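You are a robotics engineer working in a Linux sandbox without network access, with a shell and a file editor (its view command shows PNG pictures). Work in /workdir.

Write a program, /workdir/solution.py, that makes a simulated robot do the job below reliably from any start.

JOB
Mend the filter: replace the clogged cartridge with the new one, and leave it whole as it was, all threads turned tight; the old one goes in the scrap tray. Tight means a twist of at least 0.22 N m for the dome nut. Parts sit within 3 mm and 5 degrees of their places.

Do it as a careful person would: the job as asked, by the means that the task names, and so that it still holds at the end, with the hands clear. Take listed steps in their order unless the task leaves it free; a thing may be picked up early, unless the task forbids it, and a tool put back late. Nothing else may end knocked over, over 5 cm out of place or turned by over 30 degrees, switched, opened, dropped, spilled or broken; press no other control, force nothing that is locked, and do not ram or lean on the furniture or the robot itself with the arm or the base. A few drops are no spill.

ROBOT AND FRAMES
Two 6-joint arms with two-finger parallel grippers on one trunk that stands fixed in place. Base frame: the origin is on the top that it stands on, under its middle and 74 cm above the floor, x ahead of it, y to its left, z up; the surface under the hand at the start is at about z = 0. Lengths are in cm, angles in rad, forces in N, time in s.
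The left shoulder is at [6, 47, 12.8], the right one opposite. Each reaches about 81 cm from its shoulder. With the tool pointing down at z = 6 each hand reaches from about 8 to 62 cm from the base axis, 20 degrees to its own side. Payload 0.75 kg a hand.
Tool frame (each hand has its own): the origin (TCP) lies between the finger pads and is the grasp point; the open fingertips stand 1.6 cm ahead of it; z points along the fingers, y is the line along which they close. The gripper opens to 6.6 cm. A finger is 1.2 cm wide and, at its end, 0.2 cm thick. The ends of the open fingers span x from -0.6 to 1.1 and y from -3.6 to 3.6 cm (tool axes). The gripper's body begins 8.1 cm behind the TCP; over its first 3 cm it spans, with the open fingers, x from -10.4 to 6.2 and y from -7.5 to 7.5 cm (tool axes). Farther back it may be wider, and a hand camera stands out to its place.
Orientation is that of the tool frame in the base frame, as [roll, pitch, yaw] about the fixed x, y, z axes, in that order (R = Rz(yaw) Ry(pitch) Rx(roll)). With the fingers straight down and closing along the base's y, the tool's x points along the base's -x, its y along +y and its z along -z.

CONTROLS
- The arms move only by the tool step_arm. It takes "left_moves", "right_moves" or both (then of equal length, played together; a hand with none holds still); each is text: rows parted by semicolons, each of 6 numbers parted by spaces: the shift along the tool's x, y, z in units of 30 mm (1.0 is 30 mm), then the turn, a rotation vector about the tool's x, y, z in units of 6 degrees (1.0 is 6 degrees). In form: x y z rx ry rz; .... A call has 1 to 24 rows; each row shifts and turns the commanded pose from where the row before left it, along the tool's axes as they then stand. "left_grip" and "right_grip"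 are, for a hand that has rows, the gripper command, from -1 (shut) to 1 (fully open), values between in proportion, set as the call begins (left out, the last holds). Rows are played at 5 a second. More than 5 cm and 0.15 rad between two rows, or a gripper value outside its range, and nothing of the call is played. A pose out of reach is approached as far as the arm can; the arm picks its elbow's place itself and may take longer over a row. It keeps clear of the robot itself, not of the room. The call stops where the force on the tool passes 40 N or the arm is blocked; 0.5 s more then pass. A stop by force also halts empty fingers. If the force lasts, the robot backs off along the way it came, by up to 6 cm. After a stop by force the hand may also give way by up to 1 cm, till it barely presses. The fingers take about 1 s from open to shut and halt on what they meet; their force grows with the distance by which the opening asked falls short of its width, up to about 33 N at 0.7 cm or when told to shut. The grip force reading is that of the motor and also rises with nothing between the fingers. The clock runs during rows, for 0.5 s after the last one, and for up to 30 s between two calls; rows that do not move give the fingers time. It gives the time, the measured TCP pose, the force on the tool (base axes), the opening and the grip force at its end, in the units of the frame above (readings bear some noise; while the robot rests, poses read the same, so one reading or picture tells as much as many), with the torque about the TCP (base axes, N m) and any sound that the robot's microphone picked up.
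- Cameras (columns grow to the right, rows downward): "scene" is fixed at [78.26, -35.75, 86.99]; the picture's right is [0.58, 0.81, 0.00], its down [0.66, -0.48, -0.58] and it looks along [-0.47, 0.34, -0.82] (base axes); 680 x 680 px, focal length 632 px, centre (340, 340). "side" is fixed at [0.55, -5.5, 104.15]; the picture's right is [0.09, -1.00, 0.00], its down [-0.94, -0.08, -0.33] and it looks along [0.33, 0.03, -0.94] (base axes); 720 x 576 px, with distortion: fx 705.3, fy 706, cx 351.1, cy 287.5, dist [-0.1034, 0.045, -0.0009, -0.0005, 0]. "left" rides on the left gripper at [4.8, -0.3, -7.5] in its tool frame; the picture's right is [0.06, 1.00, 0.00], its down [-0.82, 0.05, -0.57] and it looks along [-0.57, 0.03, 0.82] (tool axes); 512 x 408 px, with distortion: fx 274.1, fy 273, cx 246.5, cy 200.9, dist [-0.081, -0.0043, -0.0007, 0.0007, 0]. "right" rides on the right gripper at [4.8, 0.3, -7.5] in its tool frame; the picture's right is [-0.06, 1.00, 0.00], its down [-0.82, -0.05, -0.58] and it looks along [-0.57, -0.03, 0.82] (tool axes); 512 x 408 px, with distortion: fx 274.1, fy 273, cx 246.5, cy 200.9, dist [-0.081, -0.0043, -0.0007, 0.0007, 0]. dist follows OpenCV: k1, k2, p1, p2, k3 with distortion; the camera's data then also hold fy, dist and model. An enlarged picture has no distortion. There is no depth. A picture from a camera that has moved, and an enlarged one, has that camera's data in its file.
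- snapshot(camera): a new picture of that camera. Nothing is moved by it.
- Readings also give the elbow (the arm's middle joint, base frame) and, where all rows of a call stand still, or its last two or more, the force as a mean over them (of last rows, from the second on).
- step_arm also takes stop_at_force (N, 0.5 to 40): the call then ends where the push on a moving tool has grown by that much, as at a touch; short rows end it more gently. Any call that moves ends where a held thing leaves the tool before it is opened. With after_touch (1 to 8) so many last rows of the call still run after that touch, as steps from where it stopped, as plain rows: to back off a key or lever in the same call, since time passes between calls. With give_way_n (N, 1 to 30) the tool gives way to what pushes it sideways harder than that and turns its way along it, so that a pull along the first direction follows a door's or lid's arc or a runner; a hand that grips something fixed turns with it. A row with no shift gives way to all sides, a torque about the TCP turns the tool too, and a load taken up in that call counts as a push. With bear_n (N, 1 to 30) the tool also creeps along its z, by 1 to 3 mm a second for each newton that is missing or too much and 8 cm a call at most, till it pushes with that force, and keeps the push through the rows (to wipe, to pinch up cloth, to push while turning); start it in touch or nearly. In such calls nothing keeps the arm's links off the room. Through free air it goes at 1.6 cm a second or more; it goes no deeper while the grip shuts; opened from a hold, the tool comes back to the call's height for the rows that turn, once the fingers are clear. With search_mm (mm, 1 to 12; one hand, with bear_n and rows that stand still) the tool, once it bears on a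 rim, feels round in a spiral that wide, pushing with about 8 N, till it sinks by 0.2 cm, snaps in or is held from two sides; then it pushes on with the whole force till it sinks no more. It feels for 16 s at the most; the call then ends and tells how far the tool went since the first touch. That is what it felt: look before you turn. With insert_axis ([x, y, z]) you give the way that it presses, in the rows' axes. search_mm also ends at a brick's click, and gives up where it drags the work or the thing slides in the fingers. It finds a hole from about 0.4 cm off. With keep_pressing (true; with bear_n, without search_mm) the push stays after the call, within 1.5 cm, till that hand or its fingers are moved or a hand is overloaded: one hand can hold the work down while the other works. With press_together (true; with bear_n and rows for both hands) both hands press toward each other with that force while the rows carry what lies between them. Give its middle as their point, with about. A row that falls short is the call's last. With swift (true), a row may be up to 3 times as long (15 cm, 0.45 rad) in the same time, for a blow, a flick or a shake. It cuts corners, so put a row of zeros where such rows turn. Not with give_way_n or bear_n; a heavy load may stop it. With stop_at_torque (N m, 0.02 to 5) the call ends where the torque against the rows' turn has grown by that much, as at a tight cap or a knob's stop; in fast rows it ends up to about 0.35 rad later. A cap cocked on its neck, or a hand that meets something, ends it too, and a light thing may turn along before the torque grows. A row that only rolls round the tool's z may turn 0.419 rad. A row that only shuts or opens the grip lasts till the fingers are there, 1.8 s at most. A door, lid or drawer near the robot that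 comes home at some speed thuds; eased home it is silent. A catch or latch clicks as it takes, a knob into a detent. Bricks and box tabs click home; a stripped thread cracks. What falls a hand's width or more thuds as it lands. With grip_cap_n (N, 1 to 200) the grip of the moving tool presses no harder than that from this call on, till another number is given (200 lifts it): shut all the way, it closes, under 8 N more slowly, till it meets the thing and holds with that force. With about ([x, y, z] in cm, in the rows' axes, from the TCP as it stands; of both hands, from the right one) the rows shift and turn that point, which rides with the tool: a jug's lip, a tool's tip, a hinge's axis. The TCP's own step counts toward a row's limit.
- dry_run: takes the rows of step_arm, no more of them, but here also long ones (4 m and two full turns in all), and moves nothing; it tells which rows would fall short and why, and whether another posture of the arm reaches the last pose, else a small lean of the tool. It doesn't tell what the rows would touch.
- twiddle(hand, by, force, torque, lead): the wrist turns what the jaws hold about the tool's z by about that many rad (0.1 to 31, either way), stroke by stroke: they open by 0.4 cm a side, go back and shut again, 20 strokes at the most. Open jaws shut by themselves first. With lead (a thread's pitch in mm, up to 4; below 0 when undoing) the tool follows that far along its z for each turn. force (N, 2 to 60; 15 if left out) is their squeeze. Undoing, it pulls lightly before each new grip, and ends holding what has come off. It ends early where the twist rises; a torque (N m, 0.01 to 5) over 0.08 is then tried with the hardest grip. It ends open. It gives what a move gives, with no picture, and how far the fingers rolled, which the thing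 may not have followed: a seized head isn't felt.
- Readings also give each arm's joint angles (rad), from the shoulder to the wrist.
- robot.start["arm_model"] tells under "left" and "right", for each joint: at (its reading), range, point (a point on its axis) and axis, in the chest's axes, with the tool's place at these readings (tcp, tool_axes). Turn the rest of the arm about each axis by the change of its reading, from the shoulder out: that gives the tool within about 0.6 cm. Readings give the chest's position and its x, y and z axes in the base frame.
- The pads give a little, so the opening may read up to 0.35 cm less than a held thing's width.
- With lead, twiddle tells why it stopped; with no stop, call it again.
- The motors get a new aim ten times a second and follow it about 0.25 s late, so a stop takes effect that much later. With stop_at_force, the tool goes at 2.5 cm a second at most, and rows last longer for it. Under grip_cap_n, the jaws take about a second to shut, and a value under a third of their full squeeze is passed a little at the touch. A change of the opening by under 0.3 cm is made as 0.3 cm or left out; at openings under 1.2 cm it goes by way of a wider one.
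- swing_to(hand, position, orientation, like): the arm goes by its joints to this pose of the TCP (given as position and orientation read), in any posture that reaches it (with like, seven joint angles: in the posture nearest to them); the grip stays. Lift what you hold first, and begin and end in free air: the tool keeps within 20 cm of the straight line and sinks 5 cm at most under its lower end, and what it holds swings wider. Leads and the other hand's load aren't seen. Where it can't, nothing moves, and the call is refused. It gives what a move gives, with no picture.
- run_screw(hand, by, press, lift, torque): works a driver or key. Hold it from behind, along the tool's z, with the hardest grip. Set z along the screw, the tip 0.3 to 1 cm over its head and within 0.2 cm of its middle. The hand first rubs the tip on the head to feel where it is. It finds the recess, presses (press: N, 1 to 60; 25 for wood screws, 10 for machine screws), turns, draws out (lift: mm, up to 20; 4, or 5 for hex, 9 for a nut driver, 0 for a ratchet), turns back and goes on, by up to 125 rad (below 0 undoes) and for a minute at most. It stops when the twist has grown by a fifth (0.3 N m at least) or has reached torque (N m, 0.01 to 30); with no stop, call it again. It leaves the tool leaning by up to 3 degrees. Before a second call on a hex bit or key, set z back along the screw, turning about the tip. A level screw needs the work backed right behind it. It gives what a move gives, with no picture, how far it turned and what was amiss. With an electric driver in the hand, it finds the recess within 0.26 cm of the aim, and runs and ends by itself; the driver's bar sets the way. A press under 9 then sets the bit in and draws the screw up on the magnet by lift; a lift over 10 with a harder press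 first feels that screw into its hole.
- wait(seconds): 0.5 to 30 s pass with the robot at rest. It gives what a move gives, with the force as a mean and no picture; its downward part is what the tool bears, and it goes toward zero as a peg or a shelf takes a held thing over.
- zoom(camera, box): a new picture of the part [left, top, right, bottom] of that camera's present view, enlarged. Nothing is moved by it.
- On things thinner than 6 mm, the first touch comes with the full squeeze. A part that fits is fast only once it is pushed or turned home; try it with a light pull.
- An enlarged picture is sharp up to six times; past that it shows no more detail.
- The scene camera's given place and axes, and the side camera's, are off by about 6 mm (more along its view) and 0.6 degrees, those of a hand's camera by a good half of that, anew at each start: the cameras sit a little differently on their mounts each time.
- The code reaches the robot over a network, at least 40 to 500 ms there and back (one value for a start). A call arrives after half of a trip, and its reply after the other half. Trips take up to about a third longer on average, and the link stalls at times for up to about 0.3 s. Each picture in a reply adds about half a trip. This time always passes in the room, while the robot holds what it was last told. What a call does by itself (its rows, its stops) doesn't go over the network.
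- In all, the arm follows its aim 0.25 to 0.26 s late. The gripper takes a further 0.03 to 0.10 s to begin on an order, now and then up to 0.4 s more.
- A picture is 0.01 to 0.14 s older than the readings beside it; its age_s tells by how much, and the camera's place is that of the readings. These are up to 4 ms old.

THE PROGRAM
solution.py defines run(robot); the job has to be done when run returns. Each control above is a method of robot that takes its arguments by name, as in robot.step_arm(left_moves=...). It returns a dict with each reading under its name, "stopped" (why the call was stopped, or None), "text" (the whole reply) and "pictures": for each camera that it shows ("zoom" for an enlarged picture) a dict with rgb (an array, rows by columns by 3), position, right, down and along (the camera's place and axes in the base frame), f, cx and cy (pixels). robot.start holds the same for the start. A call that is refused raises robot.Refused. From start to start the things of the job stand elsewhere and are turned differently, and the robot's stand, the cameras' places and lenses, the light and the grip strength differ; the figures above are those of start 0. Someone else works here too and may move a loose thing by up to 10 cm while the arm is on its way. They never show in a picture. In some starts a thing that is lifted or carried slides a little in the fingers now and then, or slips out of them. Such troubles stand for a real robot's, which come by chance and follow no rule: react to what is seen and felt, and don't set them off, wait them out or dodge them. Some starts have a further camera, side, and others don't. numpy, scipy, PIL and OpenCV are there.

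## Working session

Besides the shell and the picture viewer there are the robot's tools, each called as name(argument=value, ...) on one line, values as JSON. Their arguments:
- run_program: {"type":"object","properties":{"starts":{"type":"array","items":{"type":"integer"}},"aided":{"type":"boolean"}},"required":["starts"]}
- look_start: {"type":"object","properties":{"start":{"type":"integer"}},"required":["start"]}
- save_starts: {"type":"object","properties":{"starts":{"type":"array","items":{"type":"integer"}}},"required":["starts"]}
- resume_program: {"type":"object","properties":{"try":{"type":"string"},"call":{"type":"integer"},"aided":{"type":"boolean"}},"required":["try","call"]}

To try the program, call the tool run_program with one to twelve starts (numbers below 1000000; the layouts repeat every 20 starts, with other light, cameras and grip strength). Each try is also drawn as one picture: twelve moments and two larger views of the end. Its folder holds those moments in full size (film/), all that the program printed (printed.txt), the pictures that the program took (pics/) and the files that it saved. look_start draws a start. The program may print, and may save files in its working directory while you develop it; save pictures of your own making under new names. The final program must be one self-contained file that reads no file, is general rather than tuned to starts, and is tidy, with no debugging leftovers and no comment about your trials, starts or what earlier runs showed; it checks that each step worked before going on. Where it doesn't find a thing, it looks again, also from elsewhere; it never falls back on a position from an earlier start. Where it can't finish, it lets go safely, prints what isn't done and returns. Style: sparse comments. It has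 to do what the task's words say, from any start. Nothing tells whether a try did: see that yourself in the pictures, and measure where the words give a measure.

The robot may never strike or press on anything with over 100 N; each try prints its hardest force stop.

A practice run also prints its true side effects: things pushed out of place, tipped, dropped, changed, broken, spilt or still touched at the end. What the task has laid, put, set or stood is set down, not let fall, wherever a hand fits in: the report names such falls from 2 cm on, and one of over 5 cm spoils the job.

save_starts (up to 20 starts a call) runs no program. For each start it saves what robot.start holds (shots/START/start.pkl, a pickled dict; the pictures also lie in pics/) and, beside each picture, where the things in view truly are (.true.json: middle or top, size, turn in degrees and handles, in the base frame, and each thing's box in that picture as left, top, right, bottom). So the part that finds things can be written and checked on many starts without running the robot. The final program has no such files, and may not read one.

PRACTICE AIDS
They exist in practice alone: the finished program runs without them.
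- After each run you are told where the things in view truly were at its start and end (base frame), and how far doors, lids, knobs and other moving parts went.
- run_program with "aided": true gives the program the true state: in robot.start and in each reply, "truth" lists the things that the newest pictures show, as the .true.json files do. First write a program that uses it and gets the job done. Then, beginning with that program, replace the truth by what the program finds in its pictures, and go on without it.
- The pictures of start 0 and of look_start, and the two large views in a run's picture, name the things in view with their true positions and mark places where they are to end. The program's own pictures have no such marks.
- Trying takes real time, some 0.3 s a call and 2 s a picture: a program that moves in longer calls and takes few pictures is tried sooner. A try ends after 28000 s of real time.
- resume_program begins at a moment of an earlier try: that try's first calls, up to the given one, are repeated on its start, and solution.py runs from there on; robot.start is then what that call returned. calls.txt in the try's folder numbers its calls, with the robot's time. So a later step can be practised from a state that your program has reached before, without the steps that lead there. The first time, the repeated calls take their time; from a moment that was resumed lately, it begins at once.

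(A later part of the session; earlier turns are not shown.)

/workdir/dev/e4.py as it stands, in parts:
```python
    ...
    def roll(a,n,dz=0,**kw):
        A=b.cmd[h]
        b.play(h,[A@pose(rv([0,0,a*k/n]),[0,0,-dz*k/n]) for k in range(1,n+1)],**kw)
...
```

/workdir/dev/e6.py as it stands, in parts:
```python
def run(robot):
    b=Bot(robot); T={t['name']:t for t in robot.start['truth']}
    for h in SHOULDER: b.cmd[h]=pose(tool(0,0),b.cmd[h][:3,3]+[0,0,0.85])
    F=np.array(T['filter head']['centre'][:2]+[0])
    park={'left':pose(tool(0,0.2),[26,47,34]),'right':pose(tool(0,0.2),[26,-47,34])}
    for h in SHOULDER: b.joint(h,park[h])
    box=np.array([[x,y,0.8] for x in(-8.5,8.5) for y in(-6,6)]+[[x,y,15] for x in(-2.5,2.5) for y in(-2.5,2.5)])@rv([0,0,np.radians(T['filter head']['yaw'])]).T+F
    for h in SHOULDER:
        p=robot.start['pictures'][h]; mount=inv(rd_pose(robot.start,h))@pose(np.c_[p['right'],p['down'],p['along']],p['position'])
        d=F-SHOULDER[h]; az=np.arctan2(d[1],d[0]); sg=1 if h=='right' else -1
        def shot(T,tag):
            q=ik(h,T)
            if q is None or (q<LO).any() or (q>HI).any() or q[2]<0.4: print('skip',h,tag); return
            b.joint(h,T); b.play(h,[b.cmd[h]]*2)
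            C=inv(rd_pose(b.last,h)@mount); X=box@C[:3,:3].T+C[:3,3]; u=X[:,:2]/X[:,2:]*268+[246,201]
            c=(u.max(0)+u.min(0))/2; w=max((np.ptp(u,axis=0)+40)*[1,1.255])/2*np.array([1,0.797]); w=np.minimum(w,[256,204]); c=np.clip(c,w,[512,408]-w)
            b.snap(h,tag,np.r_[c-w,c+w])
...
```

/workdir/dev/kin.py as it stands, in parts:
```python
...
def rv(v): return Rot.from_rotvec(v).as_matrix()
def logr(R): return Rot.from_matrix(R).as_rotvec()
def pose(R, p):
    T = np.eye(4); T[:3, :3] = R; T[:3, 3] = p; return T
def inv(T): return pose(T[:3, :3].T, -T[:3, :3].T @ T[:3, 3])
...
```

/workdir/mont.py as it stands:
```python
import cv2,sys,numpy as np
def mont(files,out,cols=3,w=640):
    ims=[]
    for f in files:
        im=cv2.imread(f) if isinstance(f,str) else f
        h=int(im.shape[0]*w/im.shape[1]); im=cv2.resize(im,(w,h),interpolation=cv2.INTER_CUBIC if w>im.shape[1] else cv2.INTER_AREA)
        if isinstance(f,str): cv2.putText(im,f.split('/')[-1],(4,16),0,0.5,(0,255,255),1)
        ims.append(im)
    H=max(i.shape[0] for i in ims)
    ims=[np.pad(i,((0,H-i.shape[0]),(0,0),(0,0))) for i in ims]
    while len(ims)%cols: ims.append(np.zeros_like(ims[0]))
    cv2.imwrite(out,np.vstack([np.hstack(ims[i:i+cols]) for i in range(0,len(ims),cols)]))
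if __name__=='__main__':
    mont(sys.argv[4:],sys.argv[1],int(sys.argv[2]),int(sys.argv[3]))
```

```bash
cd /workdir; cat > dev/vis.py <<'E'

# ---------------------------------------------------------------- shapes and their outlines in pictures

COLOUR = dict(table=(110, 110, 110), plate=(80, 80, 80), label=(195, 190, 182), brass=(140, 105, 45),
              blue=(50, 80, 135), nut=(52, 52, 52), white=(190, 188, 185), tan=(140, 108, 76), paper=(110, 106, 98),
              dirt=(70, 52, 42), bore=(18, 18, 18), steel=(105, 105, 108), red=(140, 40, 35), finger=(36, 36, 36))
MATERIAL = {name: i for i, name in enumerate(COLOUR)}
PALETTE = np.array(list(COLOUR.values()), float)


def tf(T, X):
    return X @ T[:3, :3].T + T[:3, 3]


def unit(v):
    return v / (np.linalg.norm(v, axis=-1, keepdims=True) + 1e-12)


def segment(a, b, n):
    a, b = np.asarray(a, float), np.asarray(b, float)
    return a + (np.arange(n)[:, None] + 1) / (n + 1) * (b - a), np.tile(unit(b - a), (n, 1))


def circle(r, z, n):
    a = np.arange(n) * 2 * np.pi / n
    return np.c_[r * np.cos(a), r * np.sin(a), np.full(n, z)], np.c_[-np.sin(a), np.cos(a), np.zeros(n)]


class Tube:
    """Upright tube; rough is how far (cm) its outline may stray, None if it only hides things."""

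    def __init__(self, r, z0, z1, material, rough=0.01, bore=0.0, frame=None):
        self.r, self.z0, self.z1, self.rough, self.bore = r, z0, z1, rough, bore
        self.material, self.frame = MATERIAL[material], frame

    def hit(self, eye, d):
        if self.frame is not None:
            eye, d = tf(self.frame, eye), d @ self.frame[:3, :3].T
        a, b = d[:, 0] ** 2 + d[:, 1] ** 2 + 1e-12, d[:, :2] @ eye[:2]

        def span(r):
            root = b * b - a * (eye[:2] @ eye[:2] - r * r)
            half = np.where(root > 0, np.sqrt(abs(root)) / a, -1e6)
            return -b / a - half, -b / a + half
        ends = (np.array([[self.z0], [self.z1]]) - eye[2]) / (d[:, 2] + 1e-12)
        near, far = span(self.r)
        near, far = np.maximum(near, ends.min(0)), np.minimum(far, ends.max(0))
        enter, leave = span(self.bore)
        inside = (enter < near) & (near < leave)
        t = np.where(inside, leave, near)
        return np.where((t < far) & (t > 0), t, np.inf), np.where(inside, MATERIAL['bore'], self.material)

    def edges(self, eye):
        out = [circle(r, z, 97 if r > 1 else 41) for r in (self.r, self.bore) if r for z in (self.z0, self.z1)]
        off = np.hypot(*eye[:2])
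        if off > 1.02 * self.r:
            for side in (-1, 1):
                a = np.arctan2(eye[1], eye[0]) + side * np.arccos(self.r / off)
                x, y = self.r * np.cos(a), self.r * np.sin(a)
                out.append(segment([x, y, self.z0], [x, y, self.z1], int(2 + 2.5 * (self.z1 - self.z0))))
        return out


class Slab:
    def __init__(self, lo, hi, material, rough=0.01):
        self.lo, self.hi, self.material, self.rough = np.array(lo), np.array(hi), MATERIAL[material], rough

    def hit(self, eye, d):
        a, b = (self.lo - eye) / (d + 1e-12), (self.hi - eye) / (d + 1e-12)
        near, far = np.minimum(a, b).max(1), np.maximum(a, b).min(1)
        return np.where((near < far) & (near > 0), near, np.inf), np.full(len(d), self.material)

    def edges(self, eye):
        (x0, y0, _), (x1, y1, z) = self.lo, self.hi
        c = np.array([[x0, y0, z], [x1, y0, z], [x1, y1, z], [x0, y1, z]])
        return [segment(a, b, int(7 + 1.6 * np.linalg.norm(b - a))) for a, b in zip(c, np.roll(c, -1, 0))]


ALONG_X = pose(rv([0, np.pi / 2, 0]), [0, 0, 0]) @ pose(np.eye(3), [0, 0, -2.4])
HEAD = [Slab([-8.45, -5.95, 0], [8.45, 5.95, 0.78], 'plate', 0.08),
        Slab([-3.8, -5.55, 0.7], [3.8, -3.65, 0.81], 'label'),
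        Tube(3.4, 0.8, 3.9, 'brass', 0.04), Tube(2.45, 3.9, 4.8, 'brass', None),
        Tube(1.3, -4.9, 4.9, 'brass', None, frame=ALONG_X), Tube(0.9, -7.9, 7.9, 'brass', None, frame=ALONG_X),
        Tube(0.3, 4.8, 15.4, 'steel')]


def cartridge(z, cap, side):
    return [Tube(1.9, z, z + 0.6, cap, bore=0.6), Tube(1.83, z + 0.6, z + 7.4, side, 0.06, 0.6),
            Tube(1.9, z + 7.4, z + 8, cap, bore=0.6)]


def disc(z):
    return [Tube(2.35, z, z + 1.2, 'blue', bore=0.38)]


def nut(z):
    return [Tube(1.65, z, z + 1.5, 'nut', 0.05, 0.32)]


class View:
    """A picture with its pinhole model, white-balanced on its own middle tone."""

    def __init__(self, p):
        self.f = np.array([p['f'], p.get('fy', p['f'])])
        self.c = np.array([p['cx'], p['cy']]) - 0.5
        rgb = np.ascontiguousarray(p['rgb'])
        if p.get('dist') is not None:
            K = np.array([[self.f[0], 0, self.c[0]], [0, self.f[1], self.c[1]], [0, 0, 1]])
            rgb = cv2.undistort(rgb, K, np.array(p['dist'], float))
        self.rgb = rgb
        self.size = np.array(rgb.shape[1::-1])
        self.img = cv2.GaussianBlur(rgb.astype(np.float32), (0, 0), 0.9)
        self.T = pose(Rot.from_matrix(np.c_[p['right'], p['down'], p['along']]).as_matrix(), p['position'])

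    def px(self, X):
        return X[..., :2] / np.maximum(X[..., 2:], 0.5) * self.f + self.c

    def ray(self, u):
        return np.concatenate([(u - self.c) / self.f, np.ones(u.shape[:-1] + (1,))], -1)

    def inside(self, u, margin=4):
        return np.all((u > margin) & (u < self.size - 1 - margin), -1)


def cast(view, scene, u):
    """Depth, material and solid first met behind each pixel; scene lists (solids, pose in the camera)."""
    d = view.ray(u)
    depth, material, who = np.full(len(u), 1e3), np.zeros(len(u), int), np.zeros(len(u), np.int64)
    for solids, T in scene:
        eye, local = inv(T)[:3, 3], d @ T[:3, :3]
        for s in solids:
            t, m = s.hit(eye, local)
            k = t < depth
            depth[k], material[k], who[k] = t[k], m[k], id(s)
    return depth, material, who


class Outline:
    """Visible edge points of a body, each with the colour step to be expected across it."""

    def __init__(self, view, solids, T, others=(), mask=None):
        eye = inv(T)[:3, 3]
        parts = [(X, D, np.full(len(X), i)) for i, s in enumerate(solids) if s.rough for X, D in s.edges(eye)]
        X, D, owner = (np.concatenate(k) for k in zip(*parts))
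        P = tf(T, X)
        u = view.px(P)
        along = unit(view.px(tf(T, X + 0.01 * D)) - u)
        n = np.c_[along[:, 1], -along[:, 0]]
        ok = view.inside(u) & (P[:, 2] > 2)
        if mask is not None:
            ok[ok] = mask[u[ok, 1].astype(int), u[ok, 0].astype(int)] == 0
        X, owner, P, u, n = X[ok], owner[ok], P[ok], u[ok], n[ok]
        probes = np.concatenate([u + k * n for k in (-0.05, 0.05, -2.5, 2.5)])
        depth, material, who = (a.reshape(4, -1) for a in cast(view, [(solids, T), *others], probes))
        mine = who[:2] == np.array([id(s) for s in solids])[owner]
        ok = (mine & (abs(depth[:2] - P[:, 2]) < 0.3)).any(0) & (depth[:2].min(0) > P[:, 2] - 0.3)
        ok &= (material[0] != material[1]) & (material[:2] == material[2:]).all(0)
        a, b = PALETTE[material[0, ok]], PALETTE[material[1, ok]]
        la, lb = a.mean(1, keepdims=True), b.mean(1, keepdims=True)
        hue = (a - la) - (b - lb)
        tinted = np.linalg.norm(hue, axis=1, keepdims=True) > 30
        shade = np.sign(la - lb) * (abs(np.log(la / lb)) > 0.5)
        self.step = tinted * unit(hue) * 1.2 + shade * np.where(tinted, 0.06, 1 / 3)
        self.X, self.n, self.u, self.owner = X[ok], n[ok], u[ok], owner[ok]
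        self.scale = view.f[0] / P[ok, 2]
        rough = np.array([s.rough or 0 for s in solids])[self.owner]
        rough[(material[:2, ok] == MATERIAL['bore']).any(0)] = 0.01
        self.sigma = np.hypot(0.5, rough * self.scale)

    def response(self, g):
        """Strength of colour gradients g (points, trials, rgb) as evidence of each point's edge."""
        free = ~self.step.any(1)
        s = np.einsum('nkc,nc->nk', g, self.step)
        s[free] = 0.6 * abs(g[free].mean(2))
        return s


def sample(img, u):
    u = u.astype(np.float32)
    return cv2.remap(img, u[..., 0], u[..., 1], cv2.INTER_LINEAR, borderMode=cv2.BORDER_REPLICATE)


def match_edges(view, line, reach):
    """Offset in pixels from each outline point to the best edge across it, and that edge's strength."""
    k = np.arange(-reach - 2, reach + 3)
    along = np.c_[-line.n[:, 1], line.n[:, 0]]
    grid = line.u[:, None] + k[:, None] * line.n[:, None]
    profile = sum(sample(view.img, grid + o * along[:, None]) for o in (-1.5, 0, 1.5)) / 3
    s = line.response((profile[:, :-2] - profile[:, 2:]) / 2)
    peaks = s[:, 1:-1] * ((s[:, 1:-1] >= s[:, :-2]) & (s[:, 1:-1] > s[:, 2:]))
    i, r = np.argmax(np.sqrt(np.maximum(peaks, 0)) * (1 - 0.45 * abs(k[2:-2]) / reach), 1), np.arange(len(s))
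    a, b, c = s[r, i], s[r, i + 1], s[r, i + 2]
    return k[i + 2] + np.clip(0.5 * (a - c) / (a - 2 * b + c - 1e-9), -1, 1), peaks[r, i]


def twisted(T, x):
    """T shifted by x[:3] and turned by x[3:] in its own axes."""
    return T @ pose(rv(x[3:]), x[:3])


def twist(A, B):
    D = inv(A) @ B
    return np.r_[D[:3, 3], logr(D[:3, :3])]


def pixel_jacobian(view, T, X):
    P = tf(T, X)
    J = np.zeros((len(X), 2, 3))
    J[:, 0, 0], J[:, 1, 1], J[:, :, 2] = 1, 1, -P[:, :2] / P[:, 2:]
    J = J * (view.f / P[:, 2:])[:, :, None] @ T[:3, :3]
    return np.concatenate([J, np.cross(X[:, None], J)], 2)


def coarse_pose(view, solids, T, cov, others, mask):
    """Random search within cov for the pose whose outline lies best on the picture's edges."""
    rng = np.random.default_rng(0)
    T0, info, wide = T, np.linalg.inv(cov), cov * 1.5
    for _ in range(7):
        line = Outline(view, solids, T, others, mask)
        if len(line.X) < 12:
            break
        J = pixel_jacobian(view, T, line.X)
        spread = np.sqrt(np.einsum('nia,ab,nib->', J, wide, J) / len(J) / 2)
        if spread < 2.5:
            break
        blur = np.clip(spread / 3, 1.2, 8)
        img = cv2.GaussianBlur(view.img, (0, 0), blur)
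        x = rng.standard_normal((900, 6)) @ np.linalg.cholesky(wide).T
        x[0] = 0
        u = line.u[:, None] + np.einsum('nia,ka->nki', J, x)
        gap = blur * line.n[:, None]
        s = np.tanh(line.response(sample(img, u - gap) - sample(img, u + gap)) / 14)
        weight = np.where(line.step.any(1), 1, 0.4) / np.sqrt(np.bincount(line.owner)[line.owner] + 20)
        far = x + twist(T0, T)
        score = weight @ s / weight.sum() - 0.002 * np.einsum('ka,ab,kb->k', far, info, far)
        best = x[np.argsort(-score)[:12]]
        apart = np.sqrt((np.einsum('nia,ka->kni', J, best - best[0]) ** 2).mean((1, 2)))
        best = best[apart < 3 * blur]
        T = twisted(T, best[:4].mean(0))
        seen = np.einsum('nia,ni->na', J, line.n)
        wide = np.linalg.inv(np.linalg.inv(wide) + seen.T @ seen / len(J) / (0.9 * blur) ** 2)
    return T


class Fit:
    """Pose T of a body in the camera, its information, and the share of the outline that bears it out."""

    def __init__(self, view, solids, guess, cov, others=(), mask=None):
        T, prior = coarse_pose(view, solids, guess, cov, others, mask), np.linalg.inv(cov)
        self.T, self.info, self.share, self.count, self.line = T, np.zeros((6, 6)), 0.0, 0, None
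        for reach in (9, 6, 4, 3, 3):
            line = Outline(view, solids, T, others, mask)
            if len(line.X) < 12:
                return
            off, strength = match_edges(view, line, int(reach + line.sigma.max()))
            J = np.einsum('nia,ni->na', pixel_jacobian(view, T, line.X), line.n)
            base = np.clip((strength - 0.6) / 2.5, 0, 1) / line.sigma ** 2 / (1 + np.bincount(line.owner)[line.owner] / 12)
            x, x0 = np.zeros(6), twist(guess, T)
            for _ in range(4):
                w = base * np.maximum(1 - ((off - J @ x) / (0.6 * reach + 1.5 * line.sigma)) ** 2, 0) ** 2
                H = J.T * w @ J
                x = np.linalg.solve(H + prior, J.T @ (w * off) - prior @ x0)
            T = twisted(T, x)
        self.residual = off - J @ x
        self.good = (abs(self.residual) < 0.6 + 1.6 * line.sigma) & (strength > 1.0)
        self.T, self.info, self.line = T, H, line
        self.share, self.count = self.good.mean(), int(self.good.sum())


def spread(shift, turn, at=0.0):
    """Covariance of a pose that is unsure by shift (cm) and turn (rad) about the height at on its axis."""
    A = np.eye(6)
    A[0, 4], A[1, 3] = -at, at
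    return A @ np.diag(np.r_[np.ones(3) * shift, np.ones(3) * turn] ** 2) @ A.T
E
cat > dev/dbg.py <<'E'
import sys; sys.path.insert(0,'/workdir')
from mont import mont
np.set_printoptions(precision=3,suppress=True,linewidth=200)
def draw(v,fits,txt=''):
    im=cv2.resize(v.rgb[:,:,::-1],None,fx=1,fy=1).copy()
    for f in fits:
        if f.line is None: continue
        for u,g in zip(v.px(tf(f.T,f.line.X)),f.good): cv2.circle(im,tuple(np.round(u*16).astype(int)),14,(0,255,0) if g else (0,0,255),-1,cv2.LINE_AA,4)
    cv2.putText(im,txt+' '+' '.join('%.2f/%d'%(f.share,f.count) for f in fits),(4,18),0,0.55,(0,255,255),1)
    return im
E
cat > /tmp/a.py <<'E'
for f in ('kin','vis','dbg'): exec(open(f'dev/{f}.py').read())
S=HEAD+cartridge(4.8,'tan','dirt')[1:2]+disc(12.8)+nut(14.7)+[Tube(2.8,4,4.9,'blue',None)]
S[len(HEAD)].rough=None
out=[];ims=[]
for st in (25,28,33,34,22,21):
    P=pickle.load(open(f'runs/010_start{st}/data.pkl','rb'))['pics']
    for i,p in enumerate(P):
        if p['tag'] in('fingers','full','snap'): continue
        t=[t for t in p['truth'] if t['name']=='filter head'][0]
        H=pose(rv([0,0,np.radians(t['yaw'])]),t['centre'][:2]+[0])
        v=View(p['pic']); t0=time.time()
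        f=Fit(v,S,inv(v.T)@H,spread(0.8,0.05,22))
        out.append(dict(st=st,h=p['cam'],tag=p['tag'],read=p['read'],cam=v.T,T=f.T,info=f.info,H=H,share=f.share,cmd=p['cmd']))
        ims.append((f.share,draw(v,[f],f"{st} {i} {p['cam']} {p['tag']}")))
    print(st,time.time()-t0,np.array([o['share'] for o in out if o['st']==st]).round(2))
pickle.dump(out,open('my/kin.pkl','wb'))
ims.sort(key=lambda a:a[0])
mont([a[1] for a in ims[:8]+ims[40::60]],'my/a.png',4,500)
E
OMP_NUM_THREADS=1 python3 /tmp/a.py
```

```text
25 0.23068690299987793 [0.94 0.9  0.93 0.95 0.9  0.83 0.94 0.78 0.9  0.68 0.94 0.7  0.87 0.79 0.93 0.58 0.65 0.75 0.71 0.74 0.77 0.85 0.72 0.89 0.85 0.88 0.92 0.89 0.78 0.83 0.76 0.89 0.52 0.87 0.72 0.83 0.71 0.87 0.65
 0.67 0.75 0.77 0.8  0.75 0.77 0.8 ]
28 0.1911914348602295 [0.87 0.83 0.86 0.82 0.84 0.79 0.84 0.7  0.81 0.63 0.86 0.66 0.83 0.73 0.79 0.59 0.78 0.74 0.73 0.69 0.74 0.77 0.7  0.88 0.82 0.8  0.9  0.87 0.8  0.86 0.7  0.84 0.6  0.83 0.7  0.85 0.66 0.81 0.6
 0.6  0.76 0.75 0.78 0.76 0.75 0.79]
33 0.19786834716796875 [0.87 0.81 0.91 0.91 0.91 0.79 0.89 0.78 0.92 0.6  0.92 0.61 0.9  0.74 0.88 0.65 0.71 0.73 0.7  0.76 0.78 0.85 0.77 0.87 0.84 0.93 0.92 0.87 0.83 0.87 0.77 0.82 0.68 0.91 0.62 0.9  0.69 0.91 0.56
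 0.66 0.72 0.76 0.84 0.81 0.82 0.79]
34 0.1838676929473877 [0.91 0.84 0.9  0.93 0.92 0.87 0.92 0.78 0.91 0.6  0.92 0.67 0.9  0.65 0.91 0.55 0.71 0.8  0.74 0.76 0.76 0.86 0.76 0.92 0.91 0.91 0.92 0.91 0.76 0.9  0.73 0.89 0.54 0.91 0.72 0.91 0.67 0.9  0.67
 0.74 0.72 0.77 0.78 0.8  0.77 0.85]
22 0.19259285926818848 [0.87 0.81 0.88 0.85 0.88 0.81 0.86 0.73 0.89 0.68 0.87 0.73 0.91 0.7  0.85 0.87 0.78 0.76 0.76 0.71 0.8  0.82 0.71 0.83 0.5  0.85 0.86 0.85 0.83 0.84 0.75 0.85 0.74 0.84 0.6  0.82 0.73 0.74 0.83
 0.83 0.83 0.79 0.83 0.79 0.69 0.83]
21 0.19402790069580078 [0.83 0.76 0.82 0.83 0.83 0.82 0.72 0.82 0.73 0.84 0.55 0.83 0.69 0.83 0.61 0.64 0.77 0.76 0.78 0.76 0.76 0.78 0.82 0.77 0.86 0.85 0.85 0.8  0.84 0.76 0.8  0.7  0.84 0.64 0.86 0.66 0.75 0.58 0.67
 0.76 0.79 0.7  0.78 0.78 0.79]
```

View /workdir/my/a.png

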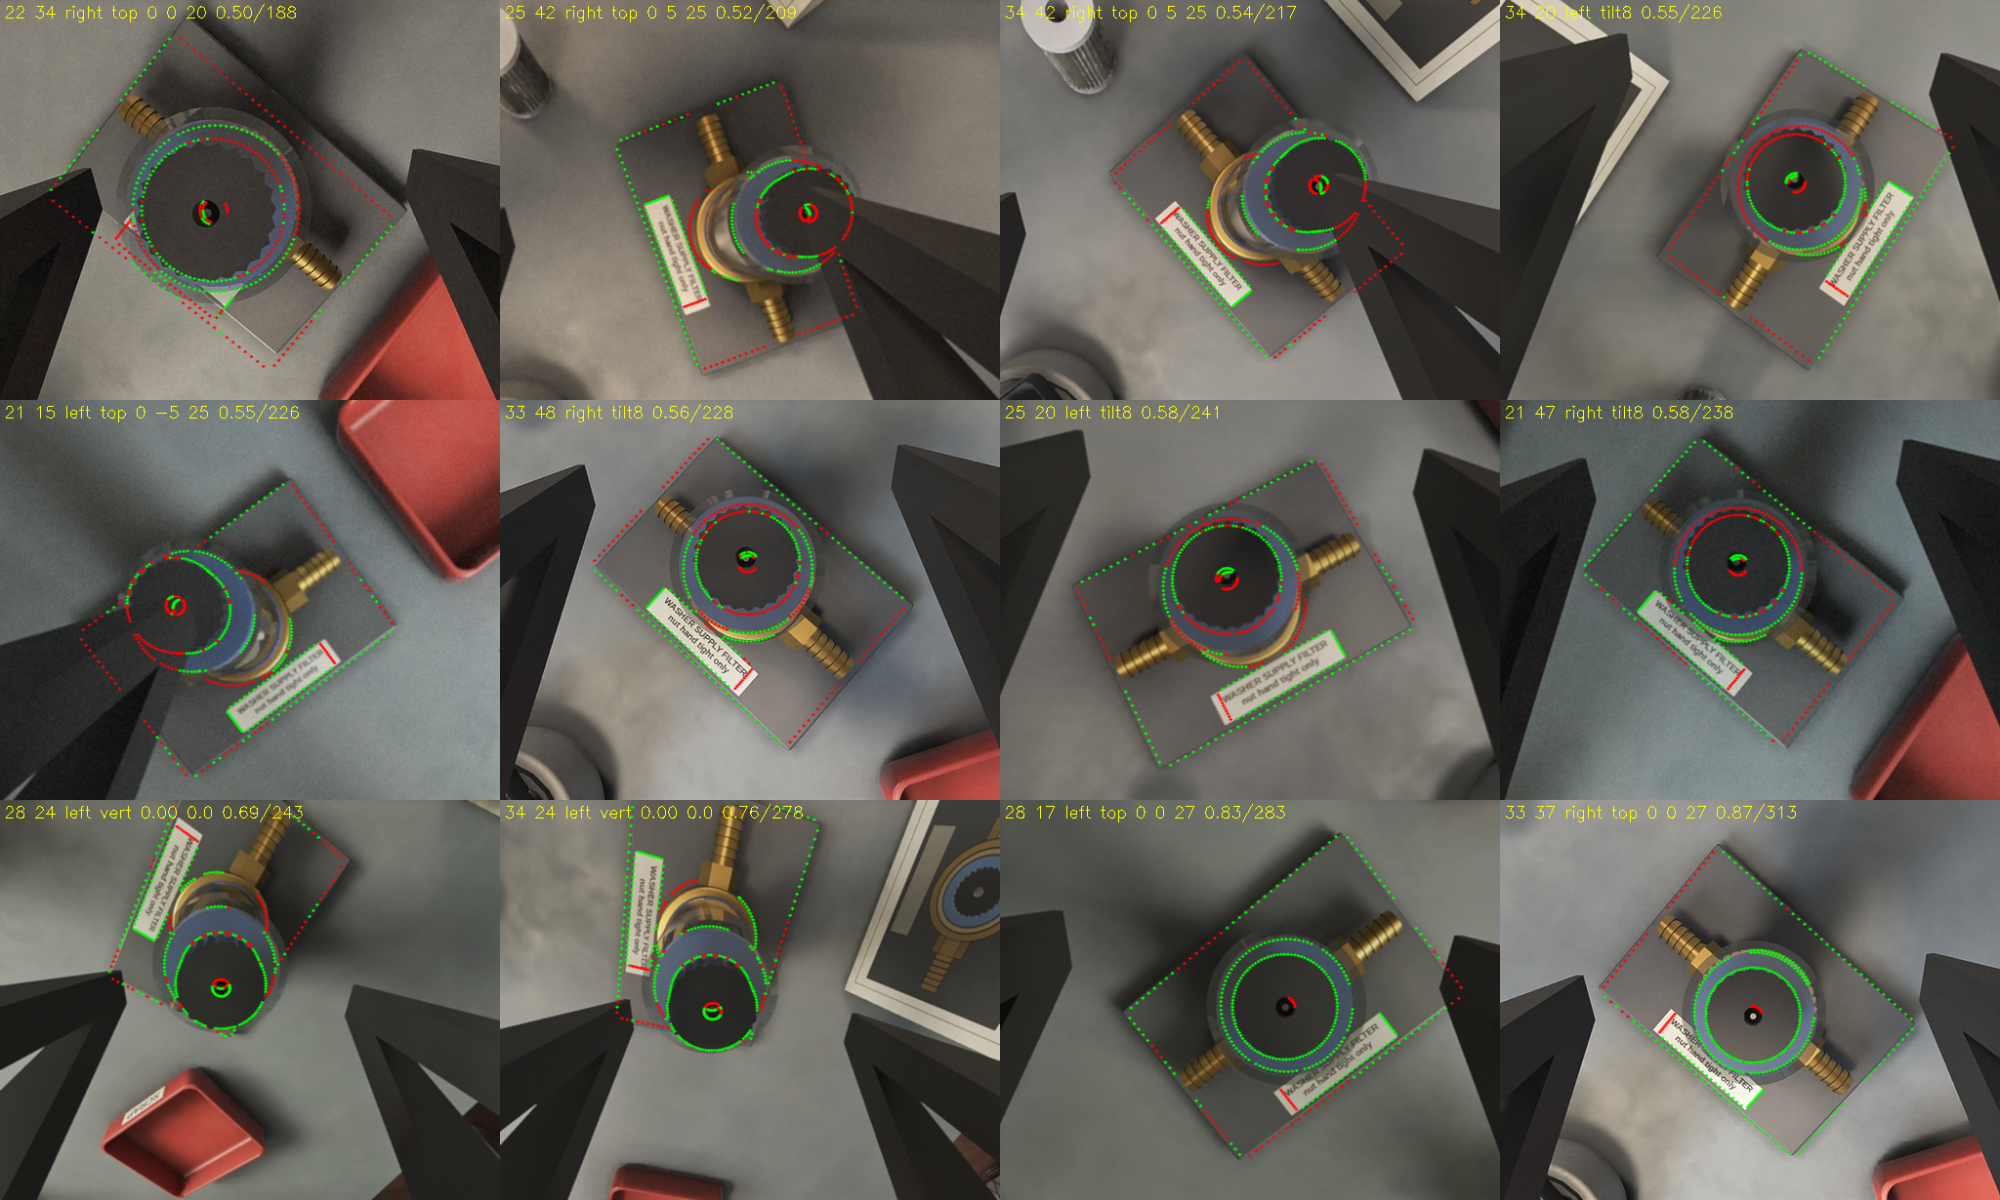

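```bash
cd /workdir && ls && ls dev runs my | head -120 && cat dev/kin.py
```

```text
dev
mont.py
my
pics
runs
shots
solution.py
start0
dev:
dbg.py
e1.py
e2.py
e3.py
e4.py
e5.py
e6.py
kin.py
vis.py
vis0.py

my:
a.png
b.png
kin.pkl
m_scene.png
m_side.png

runs:
002_start1
003_start0
004_start1
005_start17
006_start17
006_start3
007_start17
008_start17
009_start17
010_start21
010_start22
010_start25
010_start28
010_start33
010_start34
import numpy as np, cv2, pickle, time
from scipy.spatial.transform import Rotation as Rot

UPPER, FORE, WRIST = 30.59, 30.0, 19.97
SHOULDER = {'left': np.array([6.0, 47.0, 12.8]), 'right': np.array([6.0, -47.0, 12.8])}
LO = np.array([-3.05, -1.81, 0.2, -3.05, -1.83, -3.05]); HI = np.array([3.05, 1.22, 3.1, 3.05, 2.19, 3.05])
def rv(v): return Rot.from_rotvec(v).as_matrix()
def logr(R): return Rot.from_matrix(R).as_rotvec()
def pose(R, p):
    T = np.eye(4); T[:3, :3] = R; T[:3, 3] = p; return T
def inv(T): return pose(T[:3, :3].T, -T[:3, :3].T @ T[:3, 3])
FLANGE = np.array([[0, 0, 1.0], [0, 1, 0], [-1, 0, 0]])
def signs(h): return np.array([-1, 1, 1, -1, 1, -1.0]) if h == 'left' else np.ones(6)
def fk(h, q, full=False):
    a, s, e, r, p, w = np.asarray(q) * signs(h)
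    R0 = rv([0, 0, a])
    el = SHOULDER[h] + R0 @ rv([0, s - 1.3751, 0]) @ [UPPER, 0, 0]
    R2 = R0 @ rv([0, s + e - np.pi / 2, 0])
    wr = el + R2 @ [FORE, 0, 0]
    R3 = R2 @ rv([r, 0, 0])
    R5 = R3 @ rv([0, p, 0]) @ rv([w, 0, 0])
    T = pose(R5 @ FLANGE, wr + R5 @ [WRIST, 0, 0])
    if not full: return T
    ax = np.array([[0, 0, 1], R0[:, 1], R0[:, 1], R2[:, 0], R3[:, 1], R5[:, 0]]) * signs(h)[:, None]
    pt = np.array([SHOULDER[h], SHOULDER[h], el, wr, wr, wr])
    return T, np.vstack([np.cross(ax, T[:3, 3] - pt).T, ax.T])
def ik(h, T, near=None):
    d = T[:3, 3] - WRIST * T[:3, 2] - SHOULDER[h]
    a = np.arctan2(d[1], d[0]); L = np.linalg.norm(d)
    if L > UPPER + FORE: return None
    bend = np.arccos((L * L - UPPER ** 2 - FORE ** 2) / (2 * UPPER * FORE))
    e1 = np.arcsin(d[2] / L) + np.arctan2(FORE * np.sin(bend), UPPER + FORE * np.cos(bend))
    s = 1.3751 - e1; e = np.pi / 2 - s - (e1 - bend)
    M = (rv([0, 0, a]) @ rv([0, s + e - np.pi / 2, 0])).T @ T[:3, :3] @ FLANGE.T
    r, p, w = Rot.from_matrix(M).as_euler('XYX')
    return np.array([a, s, e, r, p, w]) * signs(h)
def tool(yaw, tilt):
    """tool x at tilt 0 points along -(cos yaw, sin yaw); tilt>0 leans z toward (cos yaw, sin yaw)"""
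    return rv([0, 0, yaw]) @ rv([0, -tilt, 0]) @ np.diag([-1.0, 1, -1])
def rd_pose(r, h): return pose(Rot.from_euler('xyz', r[h + '_orientation']).as_matrix(), r[h + '_position'])
def rd_q(r, h): return np.delete(np.array(r[h + '_joint angles']), 2)
def row(A, B):
    D = inv(A) @ B
    return ' '.join('%.5f' % v for v in np.r_[D[:3, 3] / 3, logr(D[:3, :3]) / np.radians(6)])
class Bot:
    def __init__(s, robot):
        s.r = robot; s.last = robot.start; s.cmd = {h: rd_pose(s.last, h) for h in SHOULDER}; s.log = []; s.pics = []
    def play(s, h, Ts, **kw):
        for i in range(0, len(Ts), 24):
            part = [s.cmd[h]] + list(Ts[i:i + 24])
            s.last = s.r.step_arm(**{h + '_moves': ';'.join(row(a, b) for a, b in zip(part, part[1:]))}, **kw)
            s.cmd[h] = part[-1]
            s.log.append((h, s.cmd[h], {k: v for k, v in s.last.items() if k != 'pictures'}))
            if s.last['stopped']: print('STOP', s.last['stopped']); break
        return s.last
    def line(s, h, T, step=2.0, **kw):
        A = s.cmd[h]; w = logr(A[:3, :3].T @ T[:3, :3]); d = T[:3, 3] - A[:3, 3]
        n = int(max(np.linalg.norm(d) / step, np.linalg.norm(w) / 0.13)) + 1
        return s.play(h, [pose(A[:3, :3] @ rv(w * k / n), A[:3, 3] + d * k / n) for k in range(1, n + 1)], **kw)
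    def joint(s, h, T, **kw):
        q0 = ik(h, s.cmd[h]); q1 = ik(h, T)
        n = 1
        while True:
            Ts = [fk(h, q0 + (q1 - q0) * k / n) for k in range(n + 1)]
            if all(np.linalg.norm((inv(a) @ b)[:3, 3]) < 3.5 and np.linalg.norm(logr((inv(a) @ b)[:3, :3])) < 0.14 for a, b in zip(Ts, Ts[1:])): break
            n += 1
        return s.play(h, Ts[1:], **kw)
    def grip(s, h, w, **kw):
        return s.play(h, [s.cmd[h]], **{h + '_grip': float(np.clip(w / 3.3 - 1, -1, 1))}, **kw)
    def snap(s, cam, tag='', box=None):
        r = s.r.snapshot(camera=cam) if box is None else s.r.zoom(camera=cam, box=[int(b) for b in box])
        p = list(r['pictures'].values())[0]
        s.pics.append(dict(cam=cam, tag=tag, pic=p, read={k: v for k, v in s.last.items() if k != 'pictures'}, truth=r.get('truth'), cmd=dict(s.cmd)))
        s.truth = {t['name']: t for t in r.get('truth', [])}
        return p
    def save(s): pickle.dump(dict(log=s.log, pics=s.pics), open('data.pkl', 'wb'))
    def show(s, tag, h):
        r = s.last
        print(tag, r['t'], r[h+'_position'], r[h+'_joint angles'], 'F', r[h+'_ft_force'], r[h+'_ft_torque'], 'open', r[h+'_opening'], r[h+'_gripper_force'], r['stopped'])
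    def sync(s, h):
        q = rd_q(s.last, h); T = rd_pose(s.last, h)
        q2 = q.copy(); q2[1] -= 0.018
        s.cmd[h] = fk(h, q2) @ inv(fk(h, q)) @ T
    def settle(s, h, T, n=5, tol=0.1):
        for i in range(n):
            M = rd_pose(s.last, h); e = T[:3, 3] - M[:3, 3]; w = logr(T[:3, :3] @ M[:3, :3].T)
            if np.linalg.norm(e) < tol and np.linalg.norm(w) < 0.012: break
            s.line(h, pose(rv(w * 0.8) @ s.cmd[h][:3, :3], s.cmd[h][:3, 3] + e * 0.8))
    def go(s, h, T, n=5, **kw):
        M = rd_pose(s.last, h)
        s.line(h, pose(T[:3, :3] @ M[:3, :3].T @ s.cmd[h][:3, :3], s.cmd[h][:3, 3] + T[:3, 3] - M[:3, 3]), **kw)
        s.settle(h, T, n)
    def tr(s, *names):
        s.snap('scene', 'truth'); s.pics.pop()
        for n, t in s.truth.items():
            if any(k in n for k in names): print('    TRUE', n, t['centre'], t['yaw'], t['tilt'])
```

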